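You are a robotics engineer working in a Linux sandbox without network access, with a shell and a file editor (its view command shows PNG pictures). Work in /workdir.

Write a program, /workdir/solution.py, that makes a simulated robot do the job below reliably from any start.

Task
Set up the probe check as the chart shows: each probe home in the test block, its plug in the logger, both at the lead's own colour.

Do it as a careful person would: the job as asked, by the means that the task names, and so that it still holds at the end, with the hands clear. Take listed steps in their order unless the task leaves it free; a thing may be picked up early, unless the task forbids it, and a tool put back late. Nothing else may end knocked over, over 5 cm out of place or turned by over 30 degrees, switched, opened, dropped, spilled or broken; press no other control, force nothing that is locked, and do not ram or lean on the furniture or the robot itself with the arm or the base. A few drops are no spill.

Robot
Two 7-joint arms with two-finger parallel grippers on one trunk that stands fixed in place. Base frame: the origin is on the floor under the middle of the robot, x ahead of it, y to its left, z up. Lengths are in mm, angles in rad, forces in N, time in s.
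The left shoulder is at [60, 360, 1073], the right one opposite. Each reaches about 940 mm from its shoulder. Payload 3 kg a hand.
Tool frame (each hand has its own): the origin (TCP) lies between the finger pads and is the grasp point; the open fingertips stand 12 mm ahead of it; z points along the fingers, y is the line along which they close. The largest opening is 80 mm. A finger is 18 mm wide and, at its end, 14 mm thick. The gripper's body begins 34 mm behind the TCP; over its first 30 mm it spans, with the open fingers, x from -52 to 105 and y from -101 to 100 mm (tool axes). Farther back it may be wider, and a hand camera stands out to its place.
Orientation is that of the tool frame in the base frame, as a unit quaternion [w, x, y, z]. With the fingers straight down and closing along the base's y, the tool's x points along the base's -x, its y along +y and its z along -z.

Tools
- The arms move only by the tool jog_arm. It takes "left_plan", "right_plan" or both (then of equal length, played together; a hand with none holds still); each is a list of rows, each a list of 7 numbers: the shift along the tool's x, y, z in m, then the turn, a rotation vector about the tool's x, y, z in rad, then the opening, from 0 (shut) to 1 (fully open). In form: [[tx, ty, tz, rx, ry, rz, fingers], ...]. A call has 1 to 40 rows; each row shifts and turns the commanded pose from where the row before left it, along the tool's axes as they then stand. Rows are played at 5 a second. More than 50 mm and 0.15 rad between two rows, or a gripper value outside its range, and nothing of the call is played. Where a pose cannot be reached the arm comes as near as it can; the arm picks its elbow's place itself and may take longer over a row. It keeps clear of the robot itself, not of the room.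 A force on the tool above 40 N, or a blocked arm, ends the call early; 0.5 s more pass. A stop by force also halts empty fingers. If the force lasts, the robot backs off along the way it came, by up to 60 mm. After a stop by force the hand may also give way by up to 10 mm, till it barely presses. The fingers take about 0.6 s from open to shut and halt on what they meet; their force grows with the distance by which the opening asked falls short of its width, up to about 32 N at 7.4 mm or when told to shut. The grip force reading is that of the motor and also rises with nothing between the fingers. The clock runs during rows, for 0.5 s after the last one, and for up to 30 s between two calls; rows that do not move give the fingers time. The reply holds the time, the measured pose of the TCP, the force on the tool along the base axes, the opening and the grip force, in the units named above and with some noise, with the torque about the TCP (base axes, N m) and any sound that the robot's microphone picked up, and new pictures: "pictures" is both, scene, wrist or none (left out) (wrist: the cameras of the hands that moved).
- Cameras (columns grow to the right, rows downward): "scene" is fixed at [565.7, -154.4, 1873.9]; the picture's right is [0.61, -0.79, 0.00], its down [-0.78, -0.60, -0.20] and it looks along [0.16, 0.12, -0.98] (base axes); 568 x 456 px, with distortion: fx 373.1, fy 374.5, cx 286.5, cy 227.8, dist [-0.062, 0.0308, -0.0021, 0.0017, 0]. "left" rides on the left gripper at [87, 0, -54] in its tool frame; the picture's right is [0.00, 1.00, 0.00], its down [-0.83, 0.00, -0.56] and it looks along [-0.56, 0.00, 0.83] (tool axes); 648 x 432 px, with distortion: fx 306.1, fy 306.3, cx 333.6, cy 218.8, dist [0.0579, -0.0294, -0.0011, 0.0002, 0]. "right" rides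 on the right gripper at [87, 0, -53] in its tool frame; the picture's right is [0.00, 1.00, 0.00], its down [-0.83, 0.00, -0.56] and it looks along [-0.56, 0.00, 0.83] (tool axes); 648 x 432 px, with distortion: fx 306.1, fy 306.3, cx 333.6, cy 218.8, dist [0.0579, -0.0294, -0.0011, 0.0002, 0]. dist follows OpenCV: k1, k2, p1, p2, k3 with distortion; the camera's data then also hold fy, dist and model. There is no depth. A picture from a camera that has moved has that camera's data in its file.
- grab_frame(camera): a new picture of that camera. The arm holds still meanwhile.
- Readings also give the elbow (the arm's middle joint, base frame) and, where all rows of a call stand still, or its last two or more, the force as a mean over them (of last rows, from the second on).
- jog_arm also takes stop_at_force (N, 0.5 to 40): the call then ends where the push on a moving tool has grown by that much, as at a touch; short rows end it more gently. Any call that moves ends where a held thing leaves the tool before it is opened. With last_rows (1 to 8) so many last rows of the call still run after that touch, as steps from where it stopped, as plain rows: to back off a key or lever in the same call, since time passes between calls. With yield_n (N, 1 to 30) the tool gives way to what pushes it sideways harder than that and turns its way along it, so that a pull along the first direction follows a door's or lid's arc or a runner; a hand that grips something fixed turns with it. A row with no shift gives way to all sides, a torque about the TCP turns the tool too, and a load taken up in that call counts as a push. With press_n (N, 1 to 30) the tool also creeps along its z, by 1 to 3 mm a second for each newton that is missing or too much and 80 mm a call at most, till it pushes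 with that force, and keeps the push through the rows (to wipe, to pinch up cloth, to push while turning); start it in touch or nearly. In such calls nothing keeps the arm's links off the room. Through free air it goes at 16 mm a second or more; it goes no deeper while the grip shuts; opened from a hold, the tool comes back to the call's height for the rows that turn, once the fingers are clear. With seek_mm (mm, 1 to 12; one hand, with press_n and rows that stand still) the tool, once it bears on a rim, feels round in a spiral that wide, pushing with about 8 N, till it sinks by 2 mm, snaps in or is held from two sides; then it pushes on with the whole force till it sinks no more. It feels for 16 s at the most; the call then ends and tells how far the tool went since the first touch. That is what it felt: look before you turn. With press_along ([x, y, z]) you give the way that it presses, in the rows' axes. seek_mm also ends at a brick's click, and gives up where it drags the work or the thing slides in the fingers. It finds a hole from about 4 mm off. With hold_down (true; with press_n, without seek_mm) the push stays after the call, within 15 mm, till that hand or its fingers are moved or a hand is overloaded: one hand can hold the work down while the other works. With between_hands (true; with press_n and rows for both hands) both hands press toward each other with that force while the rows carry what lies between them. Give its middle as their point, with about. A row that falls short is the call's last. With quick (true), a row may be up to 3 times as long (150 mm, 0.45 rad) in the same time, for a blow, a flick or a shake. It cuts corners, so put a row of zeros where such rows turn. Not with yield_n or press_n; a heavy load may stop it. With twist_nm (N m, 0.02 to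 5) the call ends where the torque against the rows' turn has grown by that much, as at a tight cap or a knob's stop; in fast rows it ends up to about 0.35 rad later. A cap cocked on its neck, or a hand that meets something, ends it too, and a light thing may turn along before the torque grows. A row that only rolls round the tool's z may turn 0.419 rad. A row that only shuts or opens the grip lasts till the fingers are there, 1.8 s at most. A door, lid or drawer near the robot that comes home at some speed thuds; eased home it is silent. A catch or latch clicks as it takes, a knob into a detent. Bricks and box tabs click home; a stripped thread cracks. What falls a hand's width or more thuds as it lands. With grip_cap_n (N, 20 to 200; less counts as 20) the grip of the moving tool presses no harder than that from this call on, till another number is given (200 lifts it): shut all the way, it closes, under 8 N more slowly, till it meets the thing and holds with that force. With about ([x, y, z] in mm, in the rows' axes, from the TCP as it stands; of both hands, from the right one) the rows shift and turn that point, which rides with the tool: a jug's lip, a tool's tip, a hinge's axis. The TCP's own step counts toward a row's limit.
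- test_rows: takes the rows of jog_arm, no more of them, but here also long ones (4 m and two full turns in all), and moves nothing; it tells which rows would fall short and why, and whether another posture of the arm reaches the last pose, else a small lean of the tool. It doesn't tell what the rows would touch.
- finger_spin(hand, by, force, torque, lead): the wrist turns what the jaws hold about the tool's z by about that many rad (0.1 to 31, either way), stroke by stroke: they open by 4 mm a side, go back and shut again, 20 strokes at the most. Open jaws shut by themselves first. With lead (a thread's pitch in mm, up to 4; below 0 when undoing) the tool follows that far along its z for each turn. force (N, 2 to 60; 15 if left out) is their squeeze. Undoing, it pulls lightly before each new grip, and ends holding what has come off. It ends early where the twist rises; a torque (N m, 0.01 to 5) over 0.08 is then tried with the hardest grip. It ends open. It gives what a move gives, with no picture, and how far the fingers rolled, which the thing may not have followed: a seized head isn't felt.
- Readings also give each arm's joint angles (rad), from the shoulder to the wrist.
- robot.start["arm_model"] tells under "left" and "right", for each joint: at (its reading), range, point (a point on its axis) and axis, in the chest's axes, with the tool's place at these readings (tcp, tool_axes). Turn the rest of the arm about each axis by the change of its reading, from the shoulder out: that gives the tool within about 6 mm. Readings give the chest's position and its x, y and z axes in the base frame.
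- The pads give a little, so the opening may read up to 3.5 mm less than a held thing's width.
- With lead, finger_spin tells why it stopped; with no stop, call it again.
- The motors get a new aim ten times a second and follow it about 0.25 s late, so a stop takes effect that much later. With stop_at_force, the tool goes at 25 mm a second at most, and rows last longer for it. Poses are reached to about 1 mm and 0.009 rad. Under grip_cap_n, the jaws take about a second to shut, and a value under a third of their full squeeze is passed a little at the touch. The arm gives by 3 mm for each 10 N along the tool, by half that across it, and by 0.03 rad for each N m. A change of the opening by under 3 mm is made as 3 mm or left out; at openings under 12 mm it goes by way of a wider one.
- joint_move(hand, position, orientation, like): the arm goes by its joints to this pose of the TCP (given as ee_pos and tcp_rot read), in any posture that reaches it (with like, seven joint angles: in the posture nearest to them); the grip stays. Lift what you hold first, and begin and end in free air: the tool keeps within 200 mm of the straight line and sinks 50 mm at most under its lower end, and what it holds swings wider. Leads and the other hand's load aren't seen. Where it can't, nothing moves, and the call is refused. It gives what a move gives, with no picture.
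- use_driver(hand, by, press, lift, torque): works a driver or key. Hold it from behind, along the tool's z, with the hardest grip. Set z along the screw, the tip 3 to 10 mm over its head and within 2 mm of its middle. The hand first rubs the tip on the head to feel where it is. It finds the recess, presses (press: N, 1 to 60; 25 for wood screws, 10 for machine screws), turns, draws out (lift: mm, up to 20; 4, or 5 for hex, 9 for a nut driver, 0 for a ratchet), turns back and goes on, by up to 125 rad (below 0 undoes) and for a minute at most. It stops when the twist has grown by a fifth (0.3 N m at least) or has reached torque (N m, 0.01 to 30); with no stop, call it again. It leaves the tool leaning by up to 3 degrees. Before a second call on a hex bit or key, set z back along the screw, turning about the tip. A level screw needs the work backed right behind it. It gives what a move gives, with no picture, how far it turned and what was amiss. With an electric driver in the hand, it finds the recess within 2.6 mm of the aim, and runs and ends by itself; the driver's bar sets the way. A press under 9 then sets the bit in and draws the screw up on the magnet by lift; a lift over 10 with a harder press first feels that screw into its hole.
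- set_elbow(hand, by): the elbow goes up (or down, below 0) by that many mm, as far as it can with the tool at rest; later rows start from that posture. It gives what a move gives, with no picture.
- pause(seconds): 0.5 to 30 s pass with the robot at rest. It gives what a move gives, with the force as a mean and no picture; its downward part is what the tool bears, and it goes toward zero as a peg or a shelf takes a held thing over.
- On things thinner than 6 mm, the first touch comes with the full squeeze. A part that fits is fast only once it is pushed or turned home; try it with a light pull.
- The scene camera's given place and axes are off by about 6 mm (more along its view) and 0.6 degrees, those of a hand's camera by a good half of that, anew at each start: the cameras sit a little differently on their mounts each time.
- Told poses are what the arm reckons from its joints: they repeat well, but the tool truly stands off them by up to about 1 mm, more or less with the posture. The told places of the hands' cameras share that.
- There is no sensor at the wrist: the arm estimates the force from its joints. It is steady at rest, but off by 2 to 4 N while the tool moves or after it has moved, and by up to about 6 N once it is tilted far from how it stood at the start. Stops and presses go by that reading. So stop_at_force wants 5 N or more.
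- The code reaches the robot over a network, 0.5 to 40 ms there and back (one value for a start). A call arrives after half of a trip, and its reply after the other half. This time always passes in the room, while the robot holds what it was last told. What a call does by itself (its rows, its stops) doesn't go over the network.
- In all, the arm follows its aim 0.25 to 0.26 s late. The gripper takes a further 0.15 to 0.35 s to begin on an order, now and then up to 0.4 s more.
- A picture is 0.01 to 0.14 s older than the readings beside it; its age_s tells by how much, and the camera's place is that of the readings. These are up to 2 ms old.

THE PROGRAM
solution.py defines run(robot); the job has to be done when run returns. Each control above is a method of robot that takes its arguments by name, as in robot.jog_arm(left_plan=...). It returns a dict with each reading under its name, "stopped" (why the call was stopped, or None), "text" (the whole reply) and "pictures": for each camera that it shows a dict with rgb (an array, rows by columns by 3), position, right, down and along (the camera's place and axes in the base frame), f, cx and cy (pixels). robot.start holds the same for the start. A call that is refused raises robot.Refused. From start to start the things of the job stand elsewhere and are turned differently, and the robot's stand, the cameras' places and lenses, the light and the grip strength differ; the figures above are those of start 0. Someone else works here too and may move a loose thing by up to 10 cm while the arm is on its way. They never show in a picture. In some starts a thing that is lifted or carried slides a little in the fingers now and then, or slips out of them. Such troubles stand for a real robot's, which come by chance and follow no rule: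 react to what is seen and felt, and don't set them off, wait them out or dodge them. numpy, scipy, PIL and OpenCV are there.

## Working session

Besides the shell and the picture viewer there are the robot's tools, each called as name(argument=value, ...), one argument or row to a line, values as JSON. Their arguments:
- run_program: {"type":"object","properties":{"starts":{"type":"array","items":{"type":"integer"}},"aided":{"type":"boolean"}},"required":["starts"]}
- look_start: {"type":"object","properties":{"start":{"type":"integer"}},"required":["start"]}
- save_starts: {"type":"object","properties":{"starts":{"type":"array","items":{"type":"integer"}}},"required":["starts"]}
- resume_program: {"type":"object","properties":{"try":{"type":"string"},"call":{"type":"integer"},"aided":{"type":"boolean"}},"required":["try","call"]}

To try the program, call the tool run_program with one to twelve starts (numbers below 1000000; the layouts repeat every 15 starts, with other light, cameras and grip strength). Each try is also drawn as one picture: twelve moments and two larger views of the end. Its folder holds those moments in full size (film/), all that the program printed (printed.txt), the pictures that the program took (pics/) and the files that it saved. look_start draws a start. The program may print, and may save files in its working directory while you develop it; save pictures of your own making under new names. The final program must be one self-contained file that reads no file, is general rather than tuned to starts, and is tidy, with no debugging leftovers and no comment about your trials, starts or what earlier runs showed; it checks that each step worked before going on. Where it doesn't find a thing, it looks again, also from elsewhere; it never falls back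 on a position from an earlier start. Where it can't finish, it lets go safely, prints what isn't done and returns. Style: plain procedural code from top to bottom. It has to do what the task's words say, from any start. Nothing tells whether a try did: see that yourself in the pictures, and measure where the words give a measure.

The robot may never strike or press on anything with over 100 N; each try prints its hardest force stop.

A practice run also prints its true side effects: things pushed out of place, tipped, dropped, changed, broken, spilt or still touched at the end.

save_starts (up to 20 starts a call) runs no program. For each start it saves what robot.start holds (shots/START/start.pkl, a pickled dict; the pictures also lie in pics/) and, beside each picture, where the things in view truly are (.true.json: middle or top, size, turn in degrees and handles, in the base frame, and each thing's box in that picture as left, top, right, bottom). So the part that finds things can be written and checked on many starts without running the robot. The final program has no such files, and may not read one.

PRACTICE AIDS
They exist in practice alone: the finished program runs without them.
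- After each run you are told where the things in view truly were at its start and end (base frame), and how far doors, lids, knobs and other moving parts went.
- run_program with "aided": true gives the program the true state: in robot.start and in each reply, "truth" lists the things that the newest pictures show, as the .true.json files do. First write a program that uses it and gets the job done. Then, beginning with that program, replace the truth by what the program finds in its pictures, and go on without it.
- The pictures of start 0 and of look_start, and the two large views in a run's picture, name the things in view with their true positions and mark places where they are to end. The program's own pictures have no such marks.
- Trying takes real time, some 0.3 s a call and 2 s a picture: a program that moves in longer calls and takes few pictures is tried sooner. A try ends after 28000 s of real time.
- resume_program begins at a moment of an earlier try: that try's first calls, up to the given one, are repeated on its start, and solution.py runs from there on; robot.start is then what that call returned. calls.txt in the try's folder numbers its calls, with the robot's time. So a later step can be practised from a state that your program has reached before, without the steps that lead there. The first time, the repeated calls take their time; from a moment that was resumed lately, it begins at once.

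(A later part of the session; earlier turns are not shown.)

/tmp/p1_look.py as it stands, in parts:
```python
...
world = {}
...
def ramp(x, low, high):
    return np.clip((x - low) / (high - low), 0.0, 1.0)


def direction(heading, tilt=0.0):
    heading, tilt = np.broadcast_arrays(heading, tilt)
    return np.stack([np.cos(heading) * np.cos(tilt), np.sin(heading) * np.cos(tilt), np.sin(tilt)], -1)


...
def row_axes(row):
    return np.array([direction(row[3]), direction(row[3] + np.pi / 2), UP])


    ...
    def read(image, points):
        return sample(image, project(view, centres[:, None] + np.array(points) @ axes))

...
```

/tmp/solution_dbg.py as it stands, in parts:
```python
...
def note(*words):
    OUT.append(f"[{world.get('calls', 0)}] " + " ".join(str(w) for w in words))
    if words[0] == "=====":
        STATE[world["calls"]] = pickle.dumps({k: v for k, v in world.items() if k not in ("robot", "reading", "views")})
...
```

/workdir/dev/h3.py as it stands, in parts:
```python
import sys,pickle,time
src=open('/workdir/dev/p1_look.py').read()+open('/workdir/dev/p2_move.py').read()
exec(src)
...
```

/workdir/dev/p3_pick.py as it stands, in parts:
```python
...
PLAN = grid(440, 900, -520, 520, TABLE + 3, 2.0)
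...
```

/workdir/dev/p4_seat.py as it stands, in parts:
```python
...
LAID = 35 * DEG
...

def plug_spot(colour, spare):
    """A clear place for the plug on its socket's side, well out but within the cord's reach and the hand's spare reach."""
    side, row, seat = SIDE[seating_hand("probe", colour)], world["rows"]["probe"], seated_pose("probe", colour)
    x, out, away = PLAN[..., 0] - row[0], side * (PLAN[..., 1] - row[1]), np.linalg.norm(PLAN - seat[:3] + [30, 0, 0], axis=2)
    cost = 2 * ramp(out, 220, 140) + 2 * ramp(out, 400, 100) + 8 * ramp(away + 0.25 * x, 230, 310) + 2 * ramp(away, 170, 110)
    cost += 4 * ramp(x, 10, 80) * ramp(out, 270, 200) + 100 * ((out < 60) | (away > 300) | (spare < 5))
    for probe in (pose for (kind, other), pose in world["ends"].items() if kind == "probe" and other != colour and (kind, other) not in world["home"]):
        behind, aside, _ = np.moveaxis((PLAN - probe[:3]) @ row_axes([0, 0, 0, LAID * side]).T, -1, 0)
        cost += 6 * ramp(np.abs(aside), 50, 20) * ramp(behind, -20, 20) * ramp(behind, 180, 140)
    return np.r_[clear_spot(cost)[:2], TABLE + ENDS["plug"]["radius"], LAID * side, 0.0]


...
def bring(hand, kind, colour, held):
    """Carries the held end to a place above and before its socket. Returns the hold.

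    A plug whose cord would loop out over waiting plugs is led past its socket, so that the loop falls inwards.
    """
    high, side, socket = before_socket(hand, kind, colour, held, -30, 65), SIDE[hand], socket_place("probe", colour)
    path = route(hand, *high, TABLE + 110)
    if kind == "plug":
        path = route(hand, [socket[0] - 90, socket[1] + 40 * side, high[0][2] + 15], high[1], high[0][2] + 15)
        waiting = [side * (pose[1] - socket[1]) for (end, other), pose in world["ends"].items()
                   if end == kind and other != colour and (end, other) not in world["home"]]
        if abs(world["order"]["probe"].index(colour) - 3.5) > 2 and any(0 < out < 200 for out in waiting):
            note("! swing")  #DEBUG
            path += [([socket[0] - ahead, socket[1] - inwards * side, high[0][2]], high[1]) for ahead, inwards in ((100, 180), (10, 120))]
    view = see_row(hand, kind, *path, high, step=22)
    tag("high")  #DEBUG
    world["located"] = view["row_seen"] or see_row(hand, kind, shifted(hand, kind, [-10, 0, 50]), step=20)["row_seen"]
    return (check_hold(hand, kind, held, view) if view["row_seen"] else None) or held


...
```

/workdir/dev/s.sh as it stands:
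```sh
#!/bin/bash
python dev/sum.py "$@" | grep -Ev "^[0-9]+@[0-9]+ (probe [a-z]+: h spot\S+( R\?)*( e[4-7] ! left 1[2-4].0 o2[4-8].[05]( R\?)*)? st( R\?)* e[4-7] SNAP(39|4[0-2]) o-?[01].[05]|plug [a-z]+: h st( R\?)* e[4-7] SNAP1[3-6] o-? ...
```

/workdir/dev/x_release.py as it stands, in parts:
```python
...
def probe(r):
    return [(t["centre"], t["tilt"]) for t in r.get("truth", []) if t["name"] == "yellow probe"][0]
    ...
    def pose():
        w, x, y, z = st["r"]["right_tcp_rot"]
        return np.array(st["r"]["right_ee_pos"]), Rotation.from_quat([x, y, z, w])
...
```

View /workdir/pics/a.png

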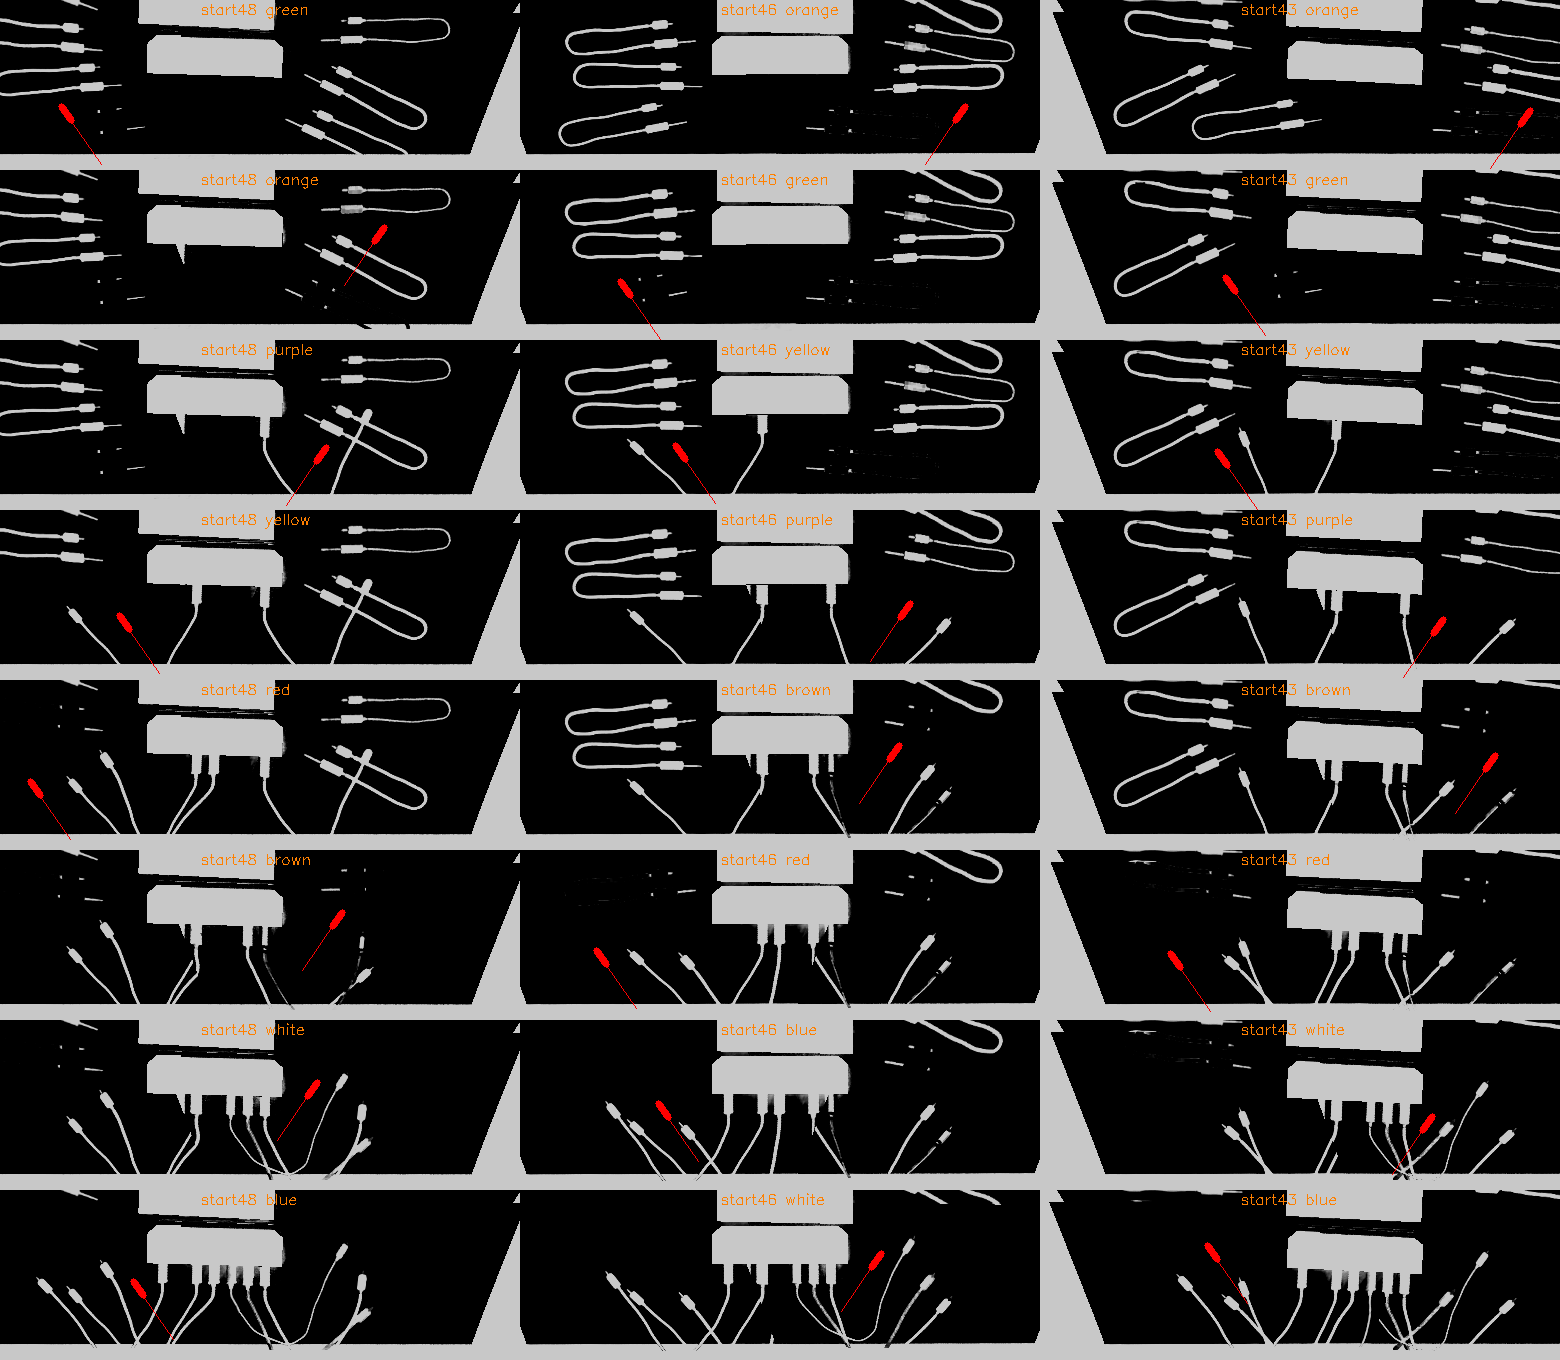

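```bash
cd /workdir && cat > dev/ed.py <<'E'
def sub(path, old, new):
    s=open(path).read()
    assert s.count(old)==1, (path, old[:60], s.count(old))
    open(path,'w').write(s.replace(old,new))
def block(path, first, last, new):
    s=open(path).read()
    i=s.index(first); j=s.index(last,i) if last else len(s)
    open(path,'w').write(s[:i]+new+s[j:])
p1,p2,p3,p4=('dev/p1_look.py','dev/p2_move.py','dev/p3_pick.py','dev/p4_seat.py')
E
python - <<'E'
exec(open('dev/ed.py').read())
block(p4,'    for probe in (pose for','    return np.r_[clear_spot','''    for probe in waiting_ends("probe", colour):
        lead = probe[:3] - np.arange(0, 151, 50)[:, None] * direction(probe[3])
        beyond, aside, _ = np.moveaxis((PLAN - lead[:, None, None]) @ row_axes([0, 0, 0, LAID * side]).T, -1, 0)
        cost += 6 * np.max(ramp(np.abs(aside), 55, 30) * ramp(beyond, -20, 20) * ramp(beyond, 200, 160), 0)
''')
sub(p4,'''def plug_spot(''','''def waiting_ends(kind, colour):
    """The poses of the other leads' ends of this kind that are not home yet."""
    return [pose for end, pose in world["ends"].items() if end[0] == kind and end[1] != colour and end not in world["home"]]


def plug_spot(''')
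block(p4,'        waiting = [side * (pose[1]','            note("! swing")','''        outer = abs(world["order"]["probe"].index(colour) - 3.5) > 2
        if outer and any(0 < side * (pose[1] - socket[1]) < 200 for pose in waiting_ends(kind, colour)):
''')
E
./build.sh; python dev/t_spot2.py 019_start48 019_start57 019_start59; cat dev/sum.py
```

```text
import sys,re,glob
for run in sys.argv[1:]:
    print('##',run)
    line='';
    for l in open(run+'/notes.txt'):
        l=re.sub(r' +',' ',l.strip()); c=l.split(']')[0][1:]
        if '=====' in l:
            if line: print(line)
            w=l.split(); line=f"{c}@{float(w[-1]):.0f} {w[2]} {w[3] if len(w)>4 else ''}:"; continue
        if '] hover' in l: line+=' h'
        elif '] spot' in l: line+=' spot'+l.split('spot')[1].replace('. ',' ').replace(' 743.]',']').replace('[ ','[').replace(' ',',').strip(',')
        elif '] entered' in l: line+=' e'+f"{float(l.split('[')[2].split()[0]):.0f}"
        elif '] row None' in l: line+=' R?'
        elif '] hold' in l and float(l.split()[-1])<=0.6: line+=' H?'
        elif '] pushed' in l: line+=' SNAP'+f"{float(l.split('[')[2].split()[0]):.0f}"
        elif '] not snapped' in l: line+=' no'+f"{float(l.split('[')[2].split()[0]):.0f}"
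        elif '] pressed' in l: line+=' P'+l.split()[2][0]+f"{float(l.split()[3]):.0f}"
        elif '] in socket' in l: line+=' o'+l.split()[5]+('?' if float(l.split()[-1])<=0.55 else '')
        elif '! posture' in l: pass
        elif '] steady' in l: line+=' st'
        elif 'LOST' in l: line+=' LOST'+c
        elif '] !' in l: line+=' '+l.split('] ')[1]
        else:
            for k,v in(('leant','LEANT'),('blocked','BLOCK'),('limit at','F40'),('thud','THUD'),('out of reach','reach'),('left the','DROP'),('slip','SLIP')):
                if k in l: line+=f' {v}{c}'
    print(line)
```

View /workdir/pics/a.png

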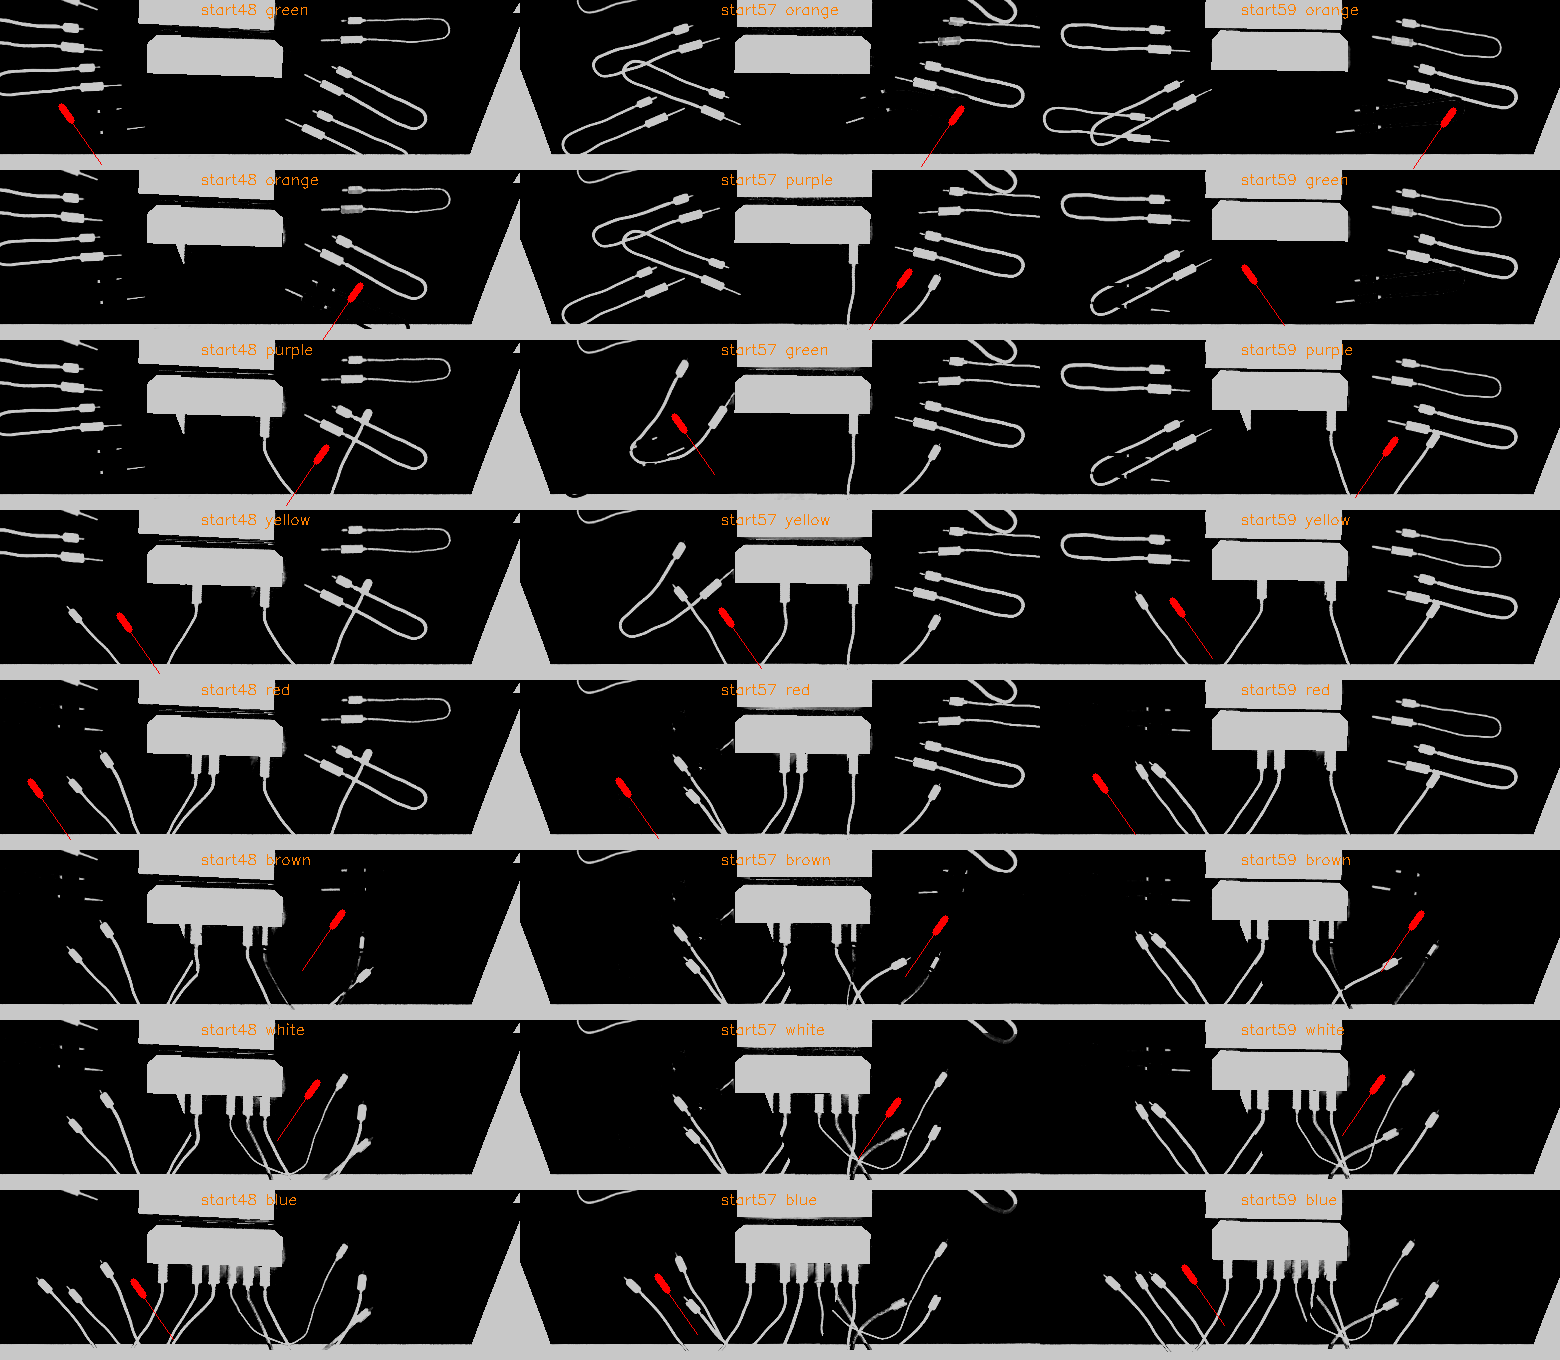

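run_program(
  starts=[63,71,66,72,62,74,61,68,67,73,70,75],
)

```text
start 63: the program ran to its end; ended at 1578 s after 627 calls; force stops 1, the hardest at 40 N; side effects: none; picture: runs/024_start63/film.png
truly, at the start (base frame, mm): red lead middle [753.0, 487.0, 743.0]; red probe middle [720.0, 357.0, 747.0], turned -6.0 degrees; red plug middle [761.0, 373.0, 746.0], turned -6.0 degrees; blue lead middle [902.0, -289.0, 743.0]; blue probe middle [840.0, -171.0, 747.0], turned -160.0 degrees; blue plug middle [883.0, -178.0, 746.0], turned 19.0 degrees; green lead middle [564.0, 408.0, 743.0]; green probe middle [560.0, 275.0, 747.0], turned -172.0 degrees; green plug middle [599.0, 300.0, 746.0], turned 7.0 degrees; yellow lead middle [608.0, -260.0, 743.0]; yellow probe middle [650.0, -133.0, 747.0], turned 154.0 degrees; yellow plug middle [676.0, -168.0, 746.0], turned -26.0 degrees; white lead middle [872.0, 484.0, 743.0]; white probe middle [813.0, 365.0, 747.0], turned 160.0 degrees; white plug middle [860.0, 369.0, 746.0], turned -20.0 degrees; brown lead middle [760.0, -302.0, 743.0]
truly, at the end (base frame, mm): red lead middle [624.0, 247.0, 806.0]; red probe middle [667.0, 201.0, 762.0], turned 90.0 degrees; red plug middle [759.0, 219.0, 820.0], turned 91.0 degrees; blue lead middle [637.0, 226.0, 777.0]; blue probe middle [667.0, 169.0, 762.0], turned 88.0 degrees; blue plug middle [758.0, 187.0, 820.0], turned -90.0 degrees; green lead middle [610.0, 184.0, 792.0]; green probe middle [666.0, 138.0, 762.0], turned -93.0 degrees; green plug middle [756.0, 155.0, 820.0], turned 84.0 degrees; yellow lead middle [628.0, 164.0, 796.0]; yellow probe middle [665.0, 106.0, 762.0], turned 87.0 degrees; yellow plug middle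 [755.0, 123.0, 820.0], turned -93.0 degrees; white lead middle [625.0, 35.0, 778.0]; white probe middle [664.0, 74.0, 762.0], turned 88.0 degrees; white plug middle [753.0, 91.0, 820.0], turned 72.0 degrees; brown lead middle [628.0, 4.0, 770.0]
All probes and plugs are home.

start 71: the program ran to its end; ended at 2056 s after 787 calls; force stops 6, the hardest at 40 N; side effects: none; picture: runs/024_start71/film.png
truly, at the start (base frame, mm): red lead middle [746.0, 342.0, 743.0]; red probe middle [722.0, 211.0, 747.0], turned -2.0 degrees; red plug middle [761.0, 230.0, 746.0], turned -3.0 degrees; blue lead middle [837.0, -395.0, 743.0]; blue probe middle [813.0, -264.0, 747.0], turned -177.0 degrees; blue plug middle [852.0, -283.0, 746.0], turned 3.0 degrees; green lead middle [590.0, 240.0, 743.0]; green probe middle [568.0, 109.0, 747.0], turned 177.0 degrees; green plug middle [612.0, 127.0, 746.0], turned -3.0 degrees; yellow lead middle [612.0, -243.0, 743.0]; yellow probe middle [606.0, -108.0, 747.0], turned 162.0 degrees; yellow plug middle [636.0, -140.0, 746.0], turned -18.0 degrees; white lead middle [821.0, 379.0, 743.0]; white probe middle [796.0, 248.0, 747.0], turned 178.0 degrees; white plug middle [839.0, 267.0, 746.0], turned -2.0 degrees; brown lead middle [756.0, -369.0, 743.0]
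truly, at the end (base frame, mm): red lead middle [621.0, 153.0, 760.0]; red probe middle [662.0, 104.0, 762.0], turned 92.0 degrees; red plug middle [748.0, 118.0, 820.0], turned 92.0 degrees; blue lead middle [626.0, 130.0, 767.0]; blue probe middle [663.0, 72.0, 762.0], turned 91.0 degrees; blue plug middle [749.0, 86.0, 820.0], turned 93.0 degrees; green lead middle [620.0, 98.0, 778.0]; green probe middle [663.0, 40.0, 762.0], turned -90.0 degrees; green plug middle [750.0, 54.0, 820.0], turned -88.0 degrees; yellow lead middle [621.0, 60.0, 772.0]; yellow probe middle [663.0, 8.0, 762.0], turned 90.0 degrees; yellow plug middle [751.0, 22.0, 820.0], turned 92.0 degrees; white lead middle [618.0, -67.0, 791.0]; white probe middle [663.0, -24.0, 762.0], turned 91.0 degrees; white plug middle [752.0, -10.0, 820.0], turned 92.0 degrees; brown lead middle [627.0, -97.0, 774.0]
All probes and plugs are home.

start 66: the program ran to its end; ended at 1505 s after 598 calls; force stops 1, the hardest at 40 N; side effects: none; picture: runs/024_start66/film.png
truly, at the start (base frame, mm): red lead middle [738.0, 326.0, 743.0]; red probe middle [722.0, 194.0, 747.0], turned 0.0 degrees; red plug middle [760.0, 215.0, 746.0], turned -180.0 degrees; blue lead middle [809.0, -398.0, 743.0]; blue probe middle [818.0, -265.0, 747.0], turned 169.0 degrees; blue plug middle [853.0, -294.0, 746.0], turned 167.0 degrees; green lead middle [593.0, 251.0, 743.0]; green probe middle [564.0, 121.0, 747.0], turned 177.0 degrees; green plug middle [607.0, 139.0, 746.0], turned -3.0 degrees; yellow lead middle [652.0, -420.0, 743.0]; yellow probe middle [650.0, -287.0, 747.0], turned 173.0 degrees; yellow plug middle [686.0, -312.0, 746.0], turned -7.0 degrees; white lead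 middle [800.0, 344.0, 743.0]; white probe middle [807.0, 210.0, 747.0], turned -166.0 degrees; white plug middle [843.0, 240.0, 746.0], turned 14.0 degrees; brown lead middle [761.0, -402.0, 743.0]
truly, at the end (base frame, mm): red lead middle [620.0, 90.0, 768.0]; red probe middle [682.0, 49.0, 762.0], turned 90.0 degrees; red plug middle [754.0, 61.0, 820.0], turned -92.0 degrees; blue lead middle [628.0, 67.0, 768.0]; blue probe middle [682.0, 17.0, 762.0], turned 89.0 degrees; blue plug middle [754.0, 29.0, 820.0], turned -93.0 degrees; green lead middle [623.0, 31.0, 771.0]; green probe middle [681.0, -15.0, 762.0], turned -91.0 degrees; green plug middle [754.0, -3.0, 820.0], turned -90.0 degrees; yellow lead middle [627.0, 7.0, 774.0]; yellow probe middle [681.0, -47.0, 762.0], turned 89.0 degrees; yellow plug middle [755.0, -35.0, 820.0], turned 92.0 degrees; white lead middle [647.0, -122.0, 777.0]; white probe middle [681.0, -79.0, 762.0], turned 90.0 degrees; white plug middle [754.0, -67.0, 820.0], turned 106.0 degrees; brown lead middle [635.0, -153.0, 772.0]
All probes and plugs are home.

start 72: the program ran to its end; ended at 1674 s after 664 calls; force stops 0; side effects: none; picture: runs/024_start72/film.png
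truly, at the start (base frame, mm): red lead middle [706.0, 295.0, 743.0]; red probe middle [729.0, 163.0, 747.0], turned 16.0 degrees; red plug middle [759.0, 195.0, 746.0], turned 18.0 degrees; blue lead middle [829.0, -405.0, 743.0]; blue probe middle [888.0, -286.0, 747.0], turned 147.0 degrees; blue plug middle [908.0, -324.0, 746.0], turned -35.0 degrees; green lead middle [552.0, 360.0, 743.0]; green probe middle [585.0, 231.0, 747.0], turned -157.0 degrees; green plug middle [615.0, 266.0, 746.0], turned 23.0 degrees; yellow lead middle [640.0, -409.0, 743.0]; yellow probe middle [653.0, -276.0, 747.0], turned 166.0 degrees; yellow plug middle [686.0, -305.0, 746.0], turned -14.0 degrees; white lead middle [832.0, 328.0, 743.0]; white probe middle [844.0, 195.0, 747.0], turned -166.0 degrees; white plug middle [880.0, 225.0, 746.0], turned 14.0 degrees; brown lead middle [750.0, -460.0, 743.0]
truly, at the end (base frame, mm): red lead middle [624.0, 111.0, 776.0]; red probe middle [667.0, 66.0, 762.0], turned 140.0 degrees; red plug middle [753.0, 62.0, 820.0], turned 92.0 degrees; blue lead middle [636.0, 89.0, 772.0]; blue probe middle [667.0, 34.0, 762.0], turned 90.0 degrees; blue plug middle [753.0, 30.0, 820.0], turned 92.0 degrees; green lead middle [624.0, 45.0, 770.0]; green probe middle [667.0, 2.0, 762.0], turned -91.0 degrees; green plug middle [753.0, -2.0, 820.0], turned 90.0 degrees; yellow lead middle [635.0, 26.0, 778.0]; yellow probe middle [667.0, -30.0, 762.0], turned 90.0 degrees; yellow plug middle [753.0, -34.0, 820.0], turned 93.0 degrees; white lead middle [622.0, -113.0, 776.0]; white probe middle [667.0, -62.0, 762.0], turned 90.0 degrees; white plug middle [753.0, -66.0, 820.0], turned 87.0 degrees; brown lead middle [621.0, -142.0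, 771.0]
All probes and plugs are home.

start 62: the program ran to its end; ended at 1565 s after 506 calls; force stops 16, the hardest at 62 N; side effects: pc block tipped; pc block was pushed out of place; picture: runs/024_start62/film.png
truly, at the start (base frame, mm): red lead middle [762.0, 364.0, 743.0]; red probe middle [730.0, 235.0, 747.0], turned -6.0 degrees; red plug middle [770.0, 251.0, 746.0], turned -6.0 degrees; blue lead middle [832.0, -366.0, 743.0]; blue probe middle [826.0, -233.0, 747.0], turned 174.0 degrees; blue plug middle [862.0, -257.0, 746.0], turned -6.0 degrees; green lead middle [534.0, 311.0, 743.0]; green probe middle [550.0, 178.0, 747.0], turned -164.0 degrees; green plug middle [583.0, 209.0, 746.0], turned -164.0 degrees; yellow lead middle [630.0, -251.0, 743.0]; yellow probe middle [601.0, -121.0, 747.0], turned -176.0 degrees; yellow plug middle [641.0, -138.0, 746.0], turned 4.0 degrees; white lead middle [877.0, 364.0, 743.0]; white probe middle [862.0, 232.0, 747.0], turned -177.0 degrees; white plug middle [903.0, 254.0, 746.0], turned 3.0 degrees; brown lead middle [750.0, -361.0, 743.0]
truly, at the end (base frame, mm): red lead middle [762.0, 364.0, 743.0]; red probe middle [730.0, 235.0, 747.0], turned -6.0 degrees; red plug middle [770.0, 251.0, 746.0], turned -6.0 degrees; blue lead middle [832.0, -366.0, 743.0]; blue probe middle [826.0, -233.0, 747.0], turned 174.0 degrees; blue plug middle [862.0, -257.0, 746.0], turned -6.0 degrees; green lead middle [561.0, 115.0, 788.0]; green probe middle [618.0, 22.0, 806.0], turned -36.0 degrees; green plug middle [593.0, 277.0, 747.0], turned 148.0 degrees; yellow lead middle [541.0, 76.0, 799.0]; yellow probe middle [604.0, -7.0, 806.0], turned 44.0 degrees; yellow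 plug middle [594.0, 220.0, 747.0], turned 145.0 degrees; white lead middle [877.0, 364.0, 743.0]; white probe middle [862.0, 232.0, 747.0], turned -177.0 degrees; white plug middle [903.0, 254.0, 746.0], turned 3.0 degrees; brown lead middle [539.0, -166.0, 756.0]
The sockets of the test block and the logger could not be found.
Not home: red probe, red plug, blue probe, blue plug, green plug, yellow plug, white probe, white plug, brown probe, brown plug, purple probe, purple plug, orange plug

start 74: the program ran to its end; ended at 1635 s after 639 calls; force stops 0; side effects: none; picture: runs/024_start74/film.png
truly, at the start (base frame, mm): red lead middle [745.0, 395.0, 743.0]; red probe middle [718.0, 265.0, 747.0], turned -3.0 degrees; red plug middle [758.0, 283.0, 746.0], turned -4.0 degrees; blue lead middle [880.0, -293.0, 743.0]; blue probe middle [865.0, -161.0, 747.0], turned 178.0 degrees; blue plug middle [903.0, -183.0, 746.0], turned -2.0 degrees; green lead middle [576.0, 434.0, 743.0]; green probe middle [542.0, 305.0, 747.0], turned 174.0 degrees; green plug middle [586.0, 321.0, 746.0], turned -6.0 degrees; yellow lead middle [636.0, -355.0, 743.0]; yellow probe middle [649.0, -221.0, 747.0], turned 167.0 degrees; yellow plug middle [680.0, -251.0, 746.0], turned -16.0 degrees; white lead middle [858.0, 401.0, 743.0]; white probe middle [840.0, 268.0, 747.0], turned -179.0 degrees; white plug middle [882.0, 290.0, 746.0], turned 1.0 degrees; brown lead middle [735.0, -323.0, 743.0]
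truly, at the end (base frame, mm): red lead middle [627.0, 162.0, 776.0]; red probe middle [675.0, 151.0, 762.0], turned 92.0 degrees; red plug middle [752.0, 164.0, 820.0], turned -92.0 degrees; blue lead middle [637.0, 177.0, 766.0]; blue probe middle [675.0, 119.0, 762.0], turned 90.0 degrees; blue plug middle [752.0, 132.0, 820.0], turned 90.0 degrees; green lead middle [612.0, 123.0, 780.0]; green probe middle [675.0, 87.0, 762.0], turned -90.0 degrees; green plug middle [751.0, 100.0, 820.0], turned 90.0 degrees; yellow lead middle [622.0, 108.0, 772.0]; yellow probe middle [675.0, 55.0, 762.0], turned 90.0 degrees; yellow plug middle [751.0, 68.0, 820.0], turned -91.0 degrees; white lead middle [630.0, -22.0, 774.0]; white probe middle [675.0, 24.0, 762.0], turned 90.0 degrees; white plug middle [751.0, 36.0, 820.0], turned 85.0 degrees; brown lead middle [625.0, -45.0, 769.0]
All probes and plugs are home.

start 61: the program ran to its end; ended at 1533 s after 605 calls; force stops 2, the hardest at 40 N; side effects: none; picture: runs/024_start61/film.png
truly, at the start (base frame, mm): red lead middle [738.0, 347.0, 743.0]; red probe middle [732.0, 214.0, 747.0], turned 5.0 degrees; red plug middle [768.0, 238.0, 746.0], turned 5.0 degrees; blue lead middle [797.0, -369.0, 743.0]; blue probe middle [830.0, -240.0, 747.0], turned 158.0 degrees; blue plug middle [858.0, -273.0, 746.0], turned -22.0 degrees; green lead middle [562.0, 364.0, 743.0]; green probe middle [567.0, 231.0, 747.0], turned -169.0 degrees; green plug middle [604.0, 259.0, 746.0], turned 11.0 degrees; yellow lead middle [664.0, -366.0, 743.0]; yellow probe middle [640.0, -235.0, 747.0], turned -176.0 degrees; yellow plug middle [679.0, -253.0, 746.0], turned 4.0 degrees; white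 lead middle [895.0, 376.0, 743.0]; white probe middle [846.0, 252.0, 747.0], turned 165.0 degrees; white plug middle [893.0, 261.0, 746.0], turned -15.0 degrees; brown lead middle [723.0, -389.0, 743.0]
truly, at the end (base frame, mm): red lead middle [609.0, 141.0, 770.0]; red probe middle [664.0, 111.0, 762.0], turned 91.0 degrees; red plug middle [744.0, 102.0, 820.0], turned 90.0 degrees; blue lead middle [603.0, 99.0, 770.0]; blue probe middle [663.0, 79.0, 762.0], turned 90.0 degrees; blue plug middle [743.0, 70.0, 820.0], turned 86.0 degrees; green lead middle [609.0, 85.0, 778.0]; green probe middle [664.0, 47.0, 762.0], turned -90.0 degrees; green plug middle [743.0, 38.0, 820.0], turned 97.0 degrees; yellow lead middle [616.0, 62.0, 780.0]; yellow probe middle [665.0, 15.0, 762.0], turned 91.0 degrees; yellow plug middle [742.0, 6.0, 820.0], turned 90.0 degrees; white lead middle [617.0, -71.0, 774.0]; white probe middle [665.0, -17.0, 762.0], turned 90.0 degrees; white plug middle [741.0, -26.0, 820.0], turned -87.0 degrees; brown lead middle [617.0, -98.0, 768.0]
All probes and plugs are home.

start 68: the program ran to its end; ended at 1193 s after 442 calls; force stops 9, the hardest at 49 N; side effects: pc block tipped; pc block was pushed out of place; picture: runs/024_start68/film.png
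truly, at the start (base frame, mm): red lead middle [744.0, 351.0, 743.0]; red probe middle [719.0, 220.0, 747.0], turned -3.0 degrees; red plug middle [758.0, 239.0, 746.0], turned -3.0 degrees; blue lead middle [844.0, -341.0, 743.0]; blue probe middle [843.0, -208.0, 747.0], turned 172.0 degrees; blue plug middle [878.0, -233.0, 746.0], turned -8.0 degrees; green lead middle [616.0, 230.0, 743.0]; green probe middle [573.0, 120.0, 747.0], turned 148.0 degrees; green plug middle [619.0, 114.0, 746.0], turned -32.0 degrees; yellow lead middle [642.0, -316.0, 743.0]; yellow probe middle [640.0, -183.0, 747.0], turned 173.0 degrees; yellow plug middle [675.0, -208.0, 746.0], turned -7.0 degrees; white lead middle [819.0, 362.0, 743.0]; white probe middle [855.0, 233.0, 747.0], turned -155.0 degrees; white plug middle [885.0, 270.0, 746.0], turned 25.0 degrees; brown lead middle [712.0, -388.0, 743.0]
truly, at the end (base frame, mm): red lead middle [744.0, 351.0, 743.0]; red probe middle [719.0, 220.0, 747.0], turned -3.0 degrees; red plug middle [758.0, 239.0, 746.0], turned -3.0 degrees; blue lead middle [844.0, -341.0, 743.0]; blue probe middle [843.0, -208.0, 747.0], turned 172.0 degrees; blue plug middle [878.0, -233.0, 746.0], turned -8.0 degrees; green lead middle [513.0, 53.0, 783.0]; green probe middle [565.0, 17.0, 806.0], turned -1.0 degrees; green plug middle [606.0, 153.0, 747.0], turned 95.0 degrees; yellow lead middle [580.0, 127.0, 793.0]; yellow probe middle [570.0, -12.0, 833.0], turned 80.0 degrees; yellow plug middle [625.0, 305.0, 747.0], turned 168.0 degrees; white lead middle [819.0, 362.0, 743.0]; white probe middle [855.0, 233.0, 747.0], turned -155.0 degrees; white plug middle [885.0, 270.0, 746.0], turned 25.0 degrees; brown lead middle [712.0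, -388.0, 743.0]
The sockets of the test block and the logger could not be found.
Not home: red probe, red plug, blue probe, blue plug, green plug, yellow probe, yellow plug, white probe, white plug, brown probe, brown plug, purple probe, purple plug, orange probe, orange plug

start 67: the program ran to its end; ended at 1537 s after 607 calls; force stops 0; side effects: none; picture: runs/024_start67/film.png
truly, at the start (base frame, mm): red lead middle [731.0, 441.0, 743.0]; red probe middle [726.0, 307.0, 747.0], turned 6.0 degrees; red plug middle [762.0, 332.0, 746.0], turned 6.0 degrees; blue lead middle [818.0, -259.0, 743.0]; blue probe middle [865.0, -134.0, 747.0], turned 151.0 degrees; blue plug middle [888.0, -170.0, 746.0], turned -29.0 degrees; green lead middle [594.0, 431.0, 743.0]; green probe middle [563.0, 301.0, 747.0], turned 176.0 degrees; green plug middle [607.0, 318.0, 746.0], turned -4.0 degrees; yellow lead middle [627.0, -115.0, 743.0]; yellow probe middle [565.0, 3.0, 747.0], turned -166.0 degrees; yellow plug middle [606.0, -7.0, 746.0], turned 14.0 degrees; white lead middle [874.0, 488.0, 743.0]; white probe middle [839.0, 359.0, 747.0], turned 174.0 degrees; white plug middle [883.0, 374.0, 746.0], turned -6.0 degrees; brown lead middle [706.0, -248.0, 744.0]
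truly, at the end (base frame, mm): red lead middle [607.0, 238.0, 768.0]; red probe middle [662.0, 198.0, 762.0], turned 93.0 degrees; red plug middle [743.0, 211.0, 820.0], turned -91.0 degrees; blue lead middle [634.0, 215.0, 769.0]; blue probe middle [663.0, 166.0, 762.0], turned 91.0 degrees; blue plug middle [745.0, 179.0, 820.0], turned -84.0 degrees; green lead middle [614.0, 180.0, 771.0]; green probe middle [664.0, 134.0, 762.0], turned -89.0 degrees; green plug middle [748.0, 147.0, 820.0], turned 87.0 degrees; yellow lead middle [617.0, 153.0, 776.0]; yellow probe middle [665.0, 102.0, 762.0], turned 92.0 degrees; yellow plug middle [750.0, 115.0, 820.0], turned 95.0 degrees; white lead middle [635.0, 18.0, 775.0]; white probe middle [666.0, 70.0, 762.0], turned 92.0 degrees; white plug middle [753.0, 83.0, 820.0], turned 93.0 degrees; brown lead middle [624.0, -2.0, 771.0]
All probes and plugs are home.

start 73: the program ran to its end; ended at 1515 s after 610 calls; force stops 0; side effects: none; picture: runs/024_start73/film.png
truly, at the start (base frame, mm): red lead middle [765.0, 270.0, 743.0]; red probe middle [727.0, 142.0, 747.0], turned -9.0 degrees; red plug middle [768.0, 156.0, 746.0], turned -9.0 degrees; blue lead middle [832.0, -492.0, 743.0]; blue probe middle [821.0, -359.0, 747.0], turned 177.0 degrees; blue plug middle [858.0, -382.0, 746.0], turned -3.0 degrees; green lead middle [573.0, 137.0, 743.0]; green probe middle [572.0, 4.0, 747.0], turned -171.0 degrees; green plug middle [610.0, 30.0, 746.0], turned 9.0 degrees; yellow lead middle [643.0, -507.0, 743.0]; yellow probe middle [645.0, -373.0, 747.0], turned 171.0 degrees; yellow plug middle [679.0, -399.0, 746.0], turned -9.0 degrees; white lead middle [840.0, 291.0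, 743.0]; white probe middle [813.0, 160.0, 747.0], turned 177.0 degrees; white plug middle [856.0, 178.0, 746.0], turned -3.0 degrees; brown lead middle [721.0, -462.0, 743.0]
truly, at the end (base frame, mm): red lead middle [618.0, 48.0, 767.0]; red probe middle [655.0, 3.0, 762.0], turned 88.0 degrees; red plug middle [754.0, 5.0, 820.0], turned 94.0 degrees; blue lead middle [623.0, 22.0, 767.0]; blue probe middle [654.0, -29.0, 762.0], turned 88.0 degrees; blue plug middle [752.0, -27.0, 820.0], turned 89.0 degrees; green lead middle [613.0, -14.0, 772.0]; green probe middle [653.0, -61.0, 762.0], turned -93.0 degrees; green plug middle [750.0, -60.0, 820.0], turned 88.0 degrees; yellow lead middle [619.0, -37.0, 775.0]; yellow probe middle [652.0, -93.0, 762.0], turned 88.0 degrees; yellow plug middle [749.0, -91.0, 820.0], turned 89.0 degrees; white lead middle [630.0, -168.0, 781.0]; white probe middle [650.0, -125.0, 762.0], turned 89.0 degrees; white plug middle [748.0, -123.0, 820.0], turned -100.0 degrees; brown lead middle [619.0, -203.0, 772.0]
All probes and plugs are home.

start 70: the program ran to its end; ended at 1479 s after 600 calls; force stops 0; side effects: none; picture: runs/024_start70/film.png
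truly, at the start (base frame, mm): red lead middle [755.0, 314.0, 744.0]; red probe middle [719.0, 185.0, 747.0], turned 170.0 degrees; red plug middle [758.0, 202.0, 746.0], turned 179.0 degrees; blue lead middle [887.0, -389.0, 743.0]; blue probe middle [883.0, -256.0, 747.0], turned 174.0 degrees; blue plug middle [919.0, -280.0, 746.0], turned -6.0 degrees; green lead middle [571.0, 260.0, 743.0]; green probe middle [542.0, 130.0, 747.0], turned 176.0 degrees; green plug middle [585.0, 147.0, 746.0], turned -4.0 degrees; yellow lead middle [651.0, -363.0, 743.0]; yellow probe middle [637.0, -230.0, 747.0], turned 178.0 degrees; yellow plug middle [674.0, -252.0, 746.0], turned -2.0 degrees; white lead middle [794.0, 298.0, 743.0]; white probe middle [819.0, 165.0, 747.0], turned -160.0 degrees; white plug middle [850.0, 203.0, 746.0], turned 14.0 degrees; brown lead middle [771.0, -441.0, 743.0]
truly, at the end (base frame, mm): red lead middle [681.0, 5.0, 799.0]; red probe middle [664.0, 62.0, 762.0], turned -90.0 degrees; red plug middle [747.0, 66.0, 820.0], turned 88.0 degrees; blue lead middle [640.0, 82.0, 791.0]; blue probe middle [665.0, 30.0, 762.0], turned 90.0 degrees; blue plug middle [745.0, 35.0, 820.0], turned 89.0 degrees; green lead middle [609.0, 41.0, 775.0]; green probe middle [665.0, -2.0, 762.0], turned -91.0 degrees; green plug middle [744.0, 3.0, 820.0], turned 85.0 degrees; yellow lead middle [612.0, 10.0, 769.0]; yellow probe middle [665.0, -34.0, 762.0], turned 90.0 degrees; yellow plug middle [742.0, -29.0, 820.0], turned 87.0 degrees; white lead middle [619.0, -114.0, 773.0]; white probe middle [665.0, -66.0, 762.0], turned 90.0 degrees; white plug middle [741.0, -61.0, 820.0], turned 87.0 degrees; brown lead middle [616.0, -138.0,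 769.0]
All probes and plugs are home.

start 75: the program ran to its end; ended at 1891 s after 778 calls; force stops 10, the hardest at 40 N; side effects: none; picture: runs/024_start75/film.png
truly, at the start (base frame, mm): red lead middle [753.0, 319.0, 743.0]; red probe middle [718.0, 191.0, 747.0], turned -7.0 degrees; red plug middle [759.0, 206.0, 746.0], turned -7.0 degrees; blue lead middle [903.0, -279.0, 743.0]; blue probe middle [884.0, -147.0, 747.0], turned -180.0 degrees; blue plug middle [922.0, -167.0, 746.0], turned 0.0 degrees; green lead middle [545.0, 278.0, 743.0]; green probe middle [570.0, 146.0, 747.0], turned -160.0 degrees; green plug middle [603.0, 180.0, 746.0], turned 20.0 degrees; yellow lead middle [681.0, -386.0, 743.0]; yellow probe middle [644.0, -258.0, 747.0], turned -170.0 degrees; yellow plug middle [685.0, -273.0, 746.0], turned -176.0 degrees; white lead middle [848.0, 341.0, 743.0]; white probe middle [881.0, 211.0, 747.0], turned -157.0 degrees; white plug middle [911.0, 247.0, 746.0], turned 23.0 degrees; brown lead middle [738.0, -379.0, 743.0]
truly, at the end (base frame, mm): red lead middle [620.0, 137.0, 763.0]; red probe middle [677.0, 100.0, 762.0], turned 94.0 degrees; red plug middle [753.0, 109.0, 820.0], turned 91.0 degrees; blue lead middle [624.0, 115.0, 770.0]; blue probe middle [679.0, 68.0, 762.0], turned 94.0 degrees; blue plug middle [752.0, 77.0, 820.0], turned -156.0 degrees; green lead middle [622.0, 83.0, 771.0]; green probe middle [681.0, 36.0, 762.0], turned -88.0 degrees; green plug middle [751.0, 45.0, 820.0], turned 88.0 degrees; yellow lead middle [624.0, 55.0, 775.0]; yellow probe middle [682.0, 4.0, 762.0], turned 93.0 degrees; yellow plug middle [750.0, 13.0, 820.0], turned 93.0 degrees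; white lead middle [635.0, -77.0, 772.0]; white probe middle [684.0, -28.0, 762.0], turned 93.0 degrees; white plug middle [749.0, -19.0, 820.0], turned -90.0 degrees; brown lead middle [634.0, -104.0, 769.0]
All probes and plugs are home.
```

```bash
cd /workdir; W=330 dev/s.sh runs/024*
```

```text
## runs/024_start61
19@56 probe orange: h spot[590,-358],1.1 st e6 F4047 SNAP42 o-1.5
148@350 probe purple: h spot[616,-250],1.2 e6 ! left 13.0 o25.0 F40175 st e6 SNAP39 o0.5
410@1020 plug blue: h ! swing st e5 SNAP15 o-0.5
436@1090 plug red: h ! swing st e4 SNAP15 o-0.5
512@1291 plug yellow: h ! aside 68.0 [-5. 16. 0. h st e5 SNAP15 o0.0
## runs/024_start62
146@337 probe purple: h spot[608,-256],1.2 e6 ! left 14.0 o24.0 st F40178 F40180 R? R? H? R? R? e-1 F40189 R? DROP195 reach220 h spot[598,-402],2.5 reach260 h h spot[664,-404],2.2 F40282 h h spot[678,-310],2.6 F40296 F40307 h h spot[678,-312],2.5 F40321 F40331 h h h spot[678,-312],2.5 F40353 F40361 h h spot[676,-306],2.5 F40376 
427@1107 probe brown: h spot[642,-288],1.6 R? R? F40441
457@1243 survey : ! moved probe [120. -35. 0. -0.]
463@1281 check : R? R?
## runs/024_start63
148@349 probe yellow: h h spot[592,270],2.9 e6 ! left 14.0 o26.0 st e6 SNAP44 o-1.0
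204@488 probe red: h spot[602,446],0.4 st e5 F40236 SNAP43 o-1.0
278@667 probe white: h spot[682,-128],1.7 e6 ! left 13.0 o26.0 st e5 SNAP43 o-1.0
392@980 plug blue: h ! aside 66.0 [16. -3. 0. h ! swing st e6 SNAP16 o-0.5
478@1199 plug red: h ! swing st e6 SNAP16 o-0.5
504@1271 plug yellow: h ! aside 30.0 [ -5. -25. 0. h st e5 SNAP16 o-0.5
537@1355 plug purple: h st e2 e5 SNAP15 o-0.5
## runs/024_start66
234@558 probe brown: h F40240 spot[664,-344],0.8 st e5 SNAP40 o-0.5
384@952 plug blue: h ! swing st e5 SNAP15 o-0.5
461@1147 plug red: h ! swing st e5 SNAP16 o-0.5
## runs/024_start67
19@58 probe green: h spot[588,382],1.8 st e6 SNAP43 o-1.0
386@959 plug blue: h ! swing st e5 SNAP15 o-0.5
439@1101 plug red: h ! swing st e5 SNAP15 o-0.5
541@1366 plug yellow: h ! aside 96.0 [-1. 17. 0. h st e5 SNAP15 o0.0
## runs/024_start68
56@138 probe yellow: h spot[586,222],2.6 e6 ! left 14.0 o27.5 st F4087 F4089 F4092 F4094 DROP97 h H? F40109 reach121 h h spot[580,242],3.8 F40147 reach163 h spot[590,336],2.3 reach202 h spot[590,390],2.3 reach241 h spot[728,492],3.7 F40266 reach280 h spot[584,222],7.4 reach319 h spot[748,512],4.1 reach358 h spot[588,222],9.0 F40
386@901 probe orange: h spot[606,-374],0.3 R? R? F40401
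422@1077 check : R? R?
## runs/024_start70
384@940 plug blue: h ! swing st e5 SNAP15 o-0.5
461@1130 plug red: h ! swing st e6 SNAP15 o-1.0
## runs/024_start71
373@912 plug blue: h ! aside 254.0 [-15. 13. 0. h ! swing st e6 SNAP15 o-0.5
408@1008 plug white: h ! aside 53.0 [ 6. 14. 0. h spot[720,-222],4.4 F40425 F40426 h spot[720,-222],4.4 F40437 h spot[720,-222],4.4 F40449 THUD451 h spot[720,-222],4.4 F40461 h spot[720,-222],4.4 h spot[720,-222],4.4 h spot[720,-222],4.4 F40497 h spot[720,-222],4.4 h spot[720,-222],4.4 h spot[720,-222],4.4
536@1370 plug red: h ! swing st e5 SNAP15 o-0.5
590@1505 plug purple: h ! swing st e5 SNAP16 o-1.0
615@1568 plug orange: h ! swing st e5 SNAP16 o-0.5
666@1692 plug green: h spot[712,192],10.3 h st e5 SNAP15 o-0.5
719@1839 check : o-1.0 o-1.0 o-1.0 o-1.0 o-0.5 o-0.5 o-1.0 o-1.0 o-0.5 o-0.5 o-1.5 o-0.5 o-0.5 o-1.5 o-1.0
730@1886 plug white: h spot[600,-270],0.9 h spot[600,-270],0.9 h st e5 SNAP15 o-1.0
## runs/024_start72
108@260 probe green: h ! refused False 12.7 reach128 h ! aside 230.0 [21. -3. 0. h ! refused True 17.2 h spot[726,436],1.9 h spot[572,142],5.3 st e7 SNAP40 o0.0
437@1100 plug blue: h ! swing st e6 SNAP15 o-0.5
463@1170 plug white: h ! aside 111.0 [ 2. -22. 0. h st e5 SNAP15 o0.0
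522@1320 plug red: h ! swing st e5 SNAP15 o-0.5
573@1447 plug green: h ! aside 85.0 [14. -5. 0. h st e5 SNAP15 o-1.0
## runs/024_start73
389@945 plug blue: h ! swing st e6 SNAP17 o0.0
415@1015 plug white: h ! aside 44.0 [ 9. 11. 0. h st e5 SNAP15 o-0.5
474@1162 plug red: h ! swing st e5 SNAP16 o-0.5
## runs/024_start74
55@135 probe purple: h spot[594,-202],2.4 e1 e5 ! left 13.0 o26.5 st e6 SNAP41 o-1.0
115@265 probe green: h h spot[618,332],0.7 st e6 SNAP41 o-1.0
347@836 probe blue: h spot[608,256],9.7 h st e6 SNAP41 o-1.0
405@1007 plug blue: h ! swing st e5 SNAP16 o-0.5
482@1208 plug red: h ! swing st e5 SNAP15 o-0.5
508@1282 plug yellow: h H? st e5 SNAP15 o-0.5
558@1408 plug purple: h ! aside 79.0 [ -7. -19. 0. h st e5 SNAP15 o-1.0
592@1496 plug orange: h h spot[730,-264],0.7 h st e5 SNAP16 o-0.5
## runs/024_start75
272@649 probe white: h spot[658,-210],2.3 e6 ! left 14.0 o26.0 st e1 e2 e7 F40330 F40338 F40344 F40349 F40354 no48 ! deep 24.0 e5 SNAP40 o-0.5
382@866 probe blue: h spot[816,-372],2.0 h spot[812,-462],1.9 F40410 h spot[656,212],2.1 h ! aside 77.0 [ 5. 16. 0. h st e6 F40466 F40471 F40480 no49 R? ! deep 47.0 e6 SNAP38 o0.0
509@1204 plug blue: h ! swing st e4 SNAP15 o-0.5
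536@1281 plug white: h spot[710,-242],3.0 h st e4 SNAP14 o0.0
599@1439 plug red: h ! swing st e5 SNAP15 o-1.0
652@1574 plug yellow: h H? st spot[650,256],4.0 h st e5 F40695 no22 ! deep 10.0 e5 SNAP15 o-0.5
```

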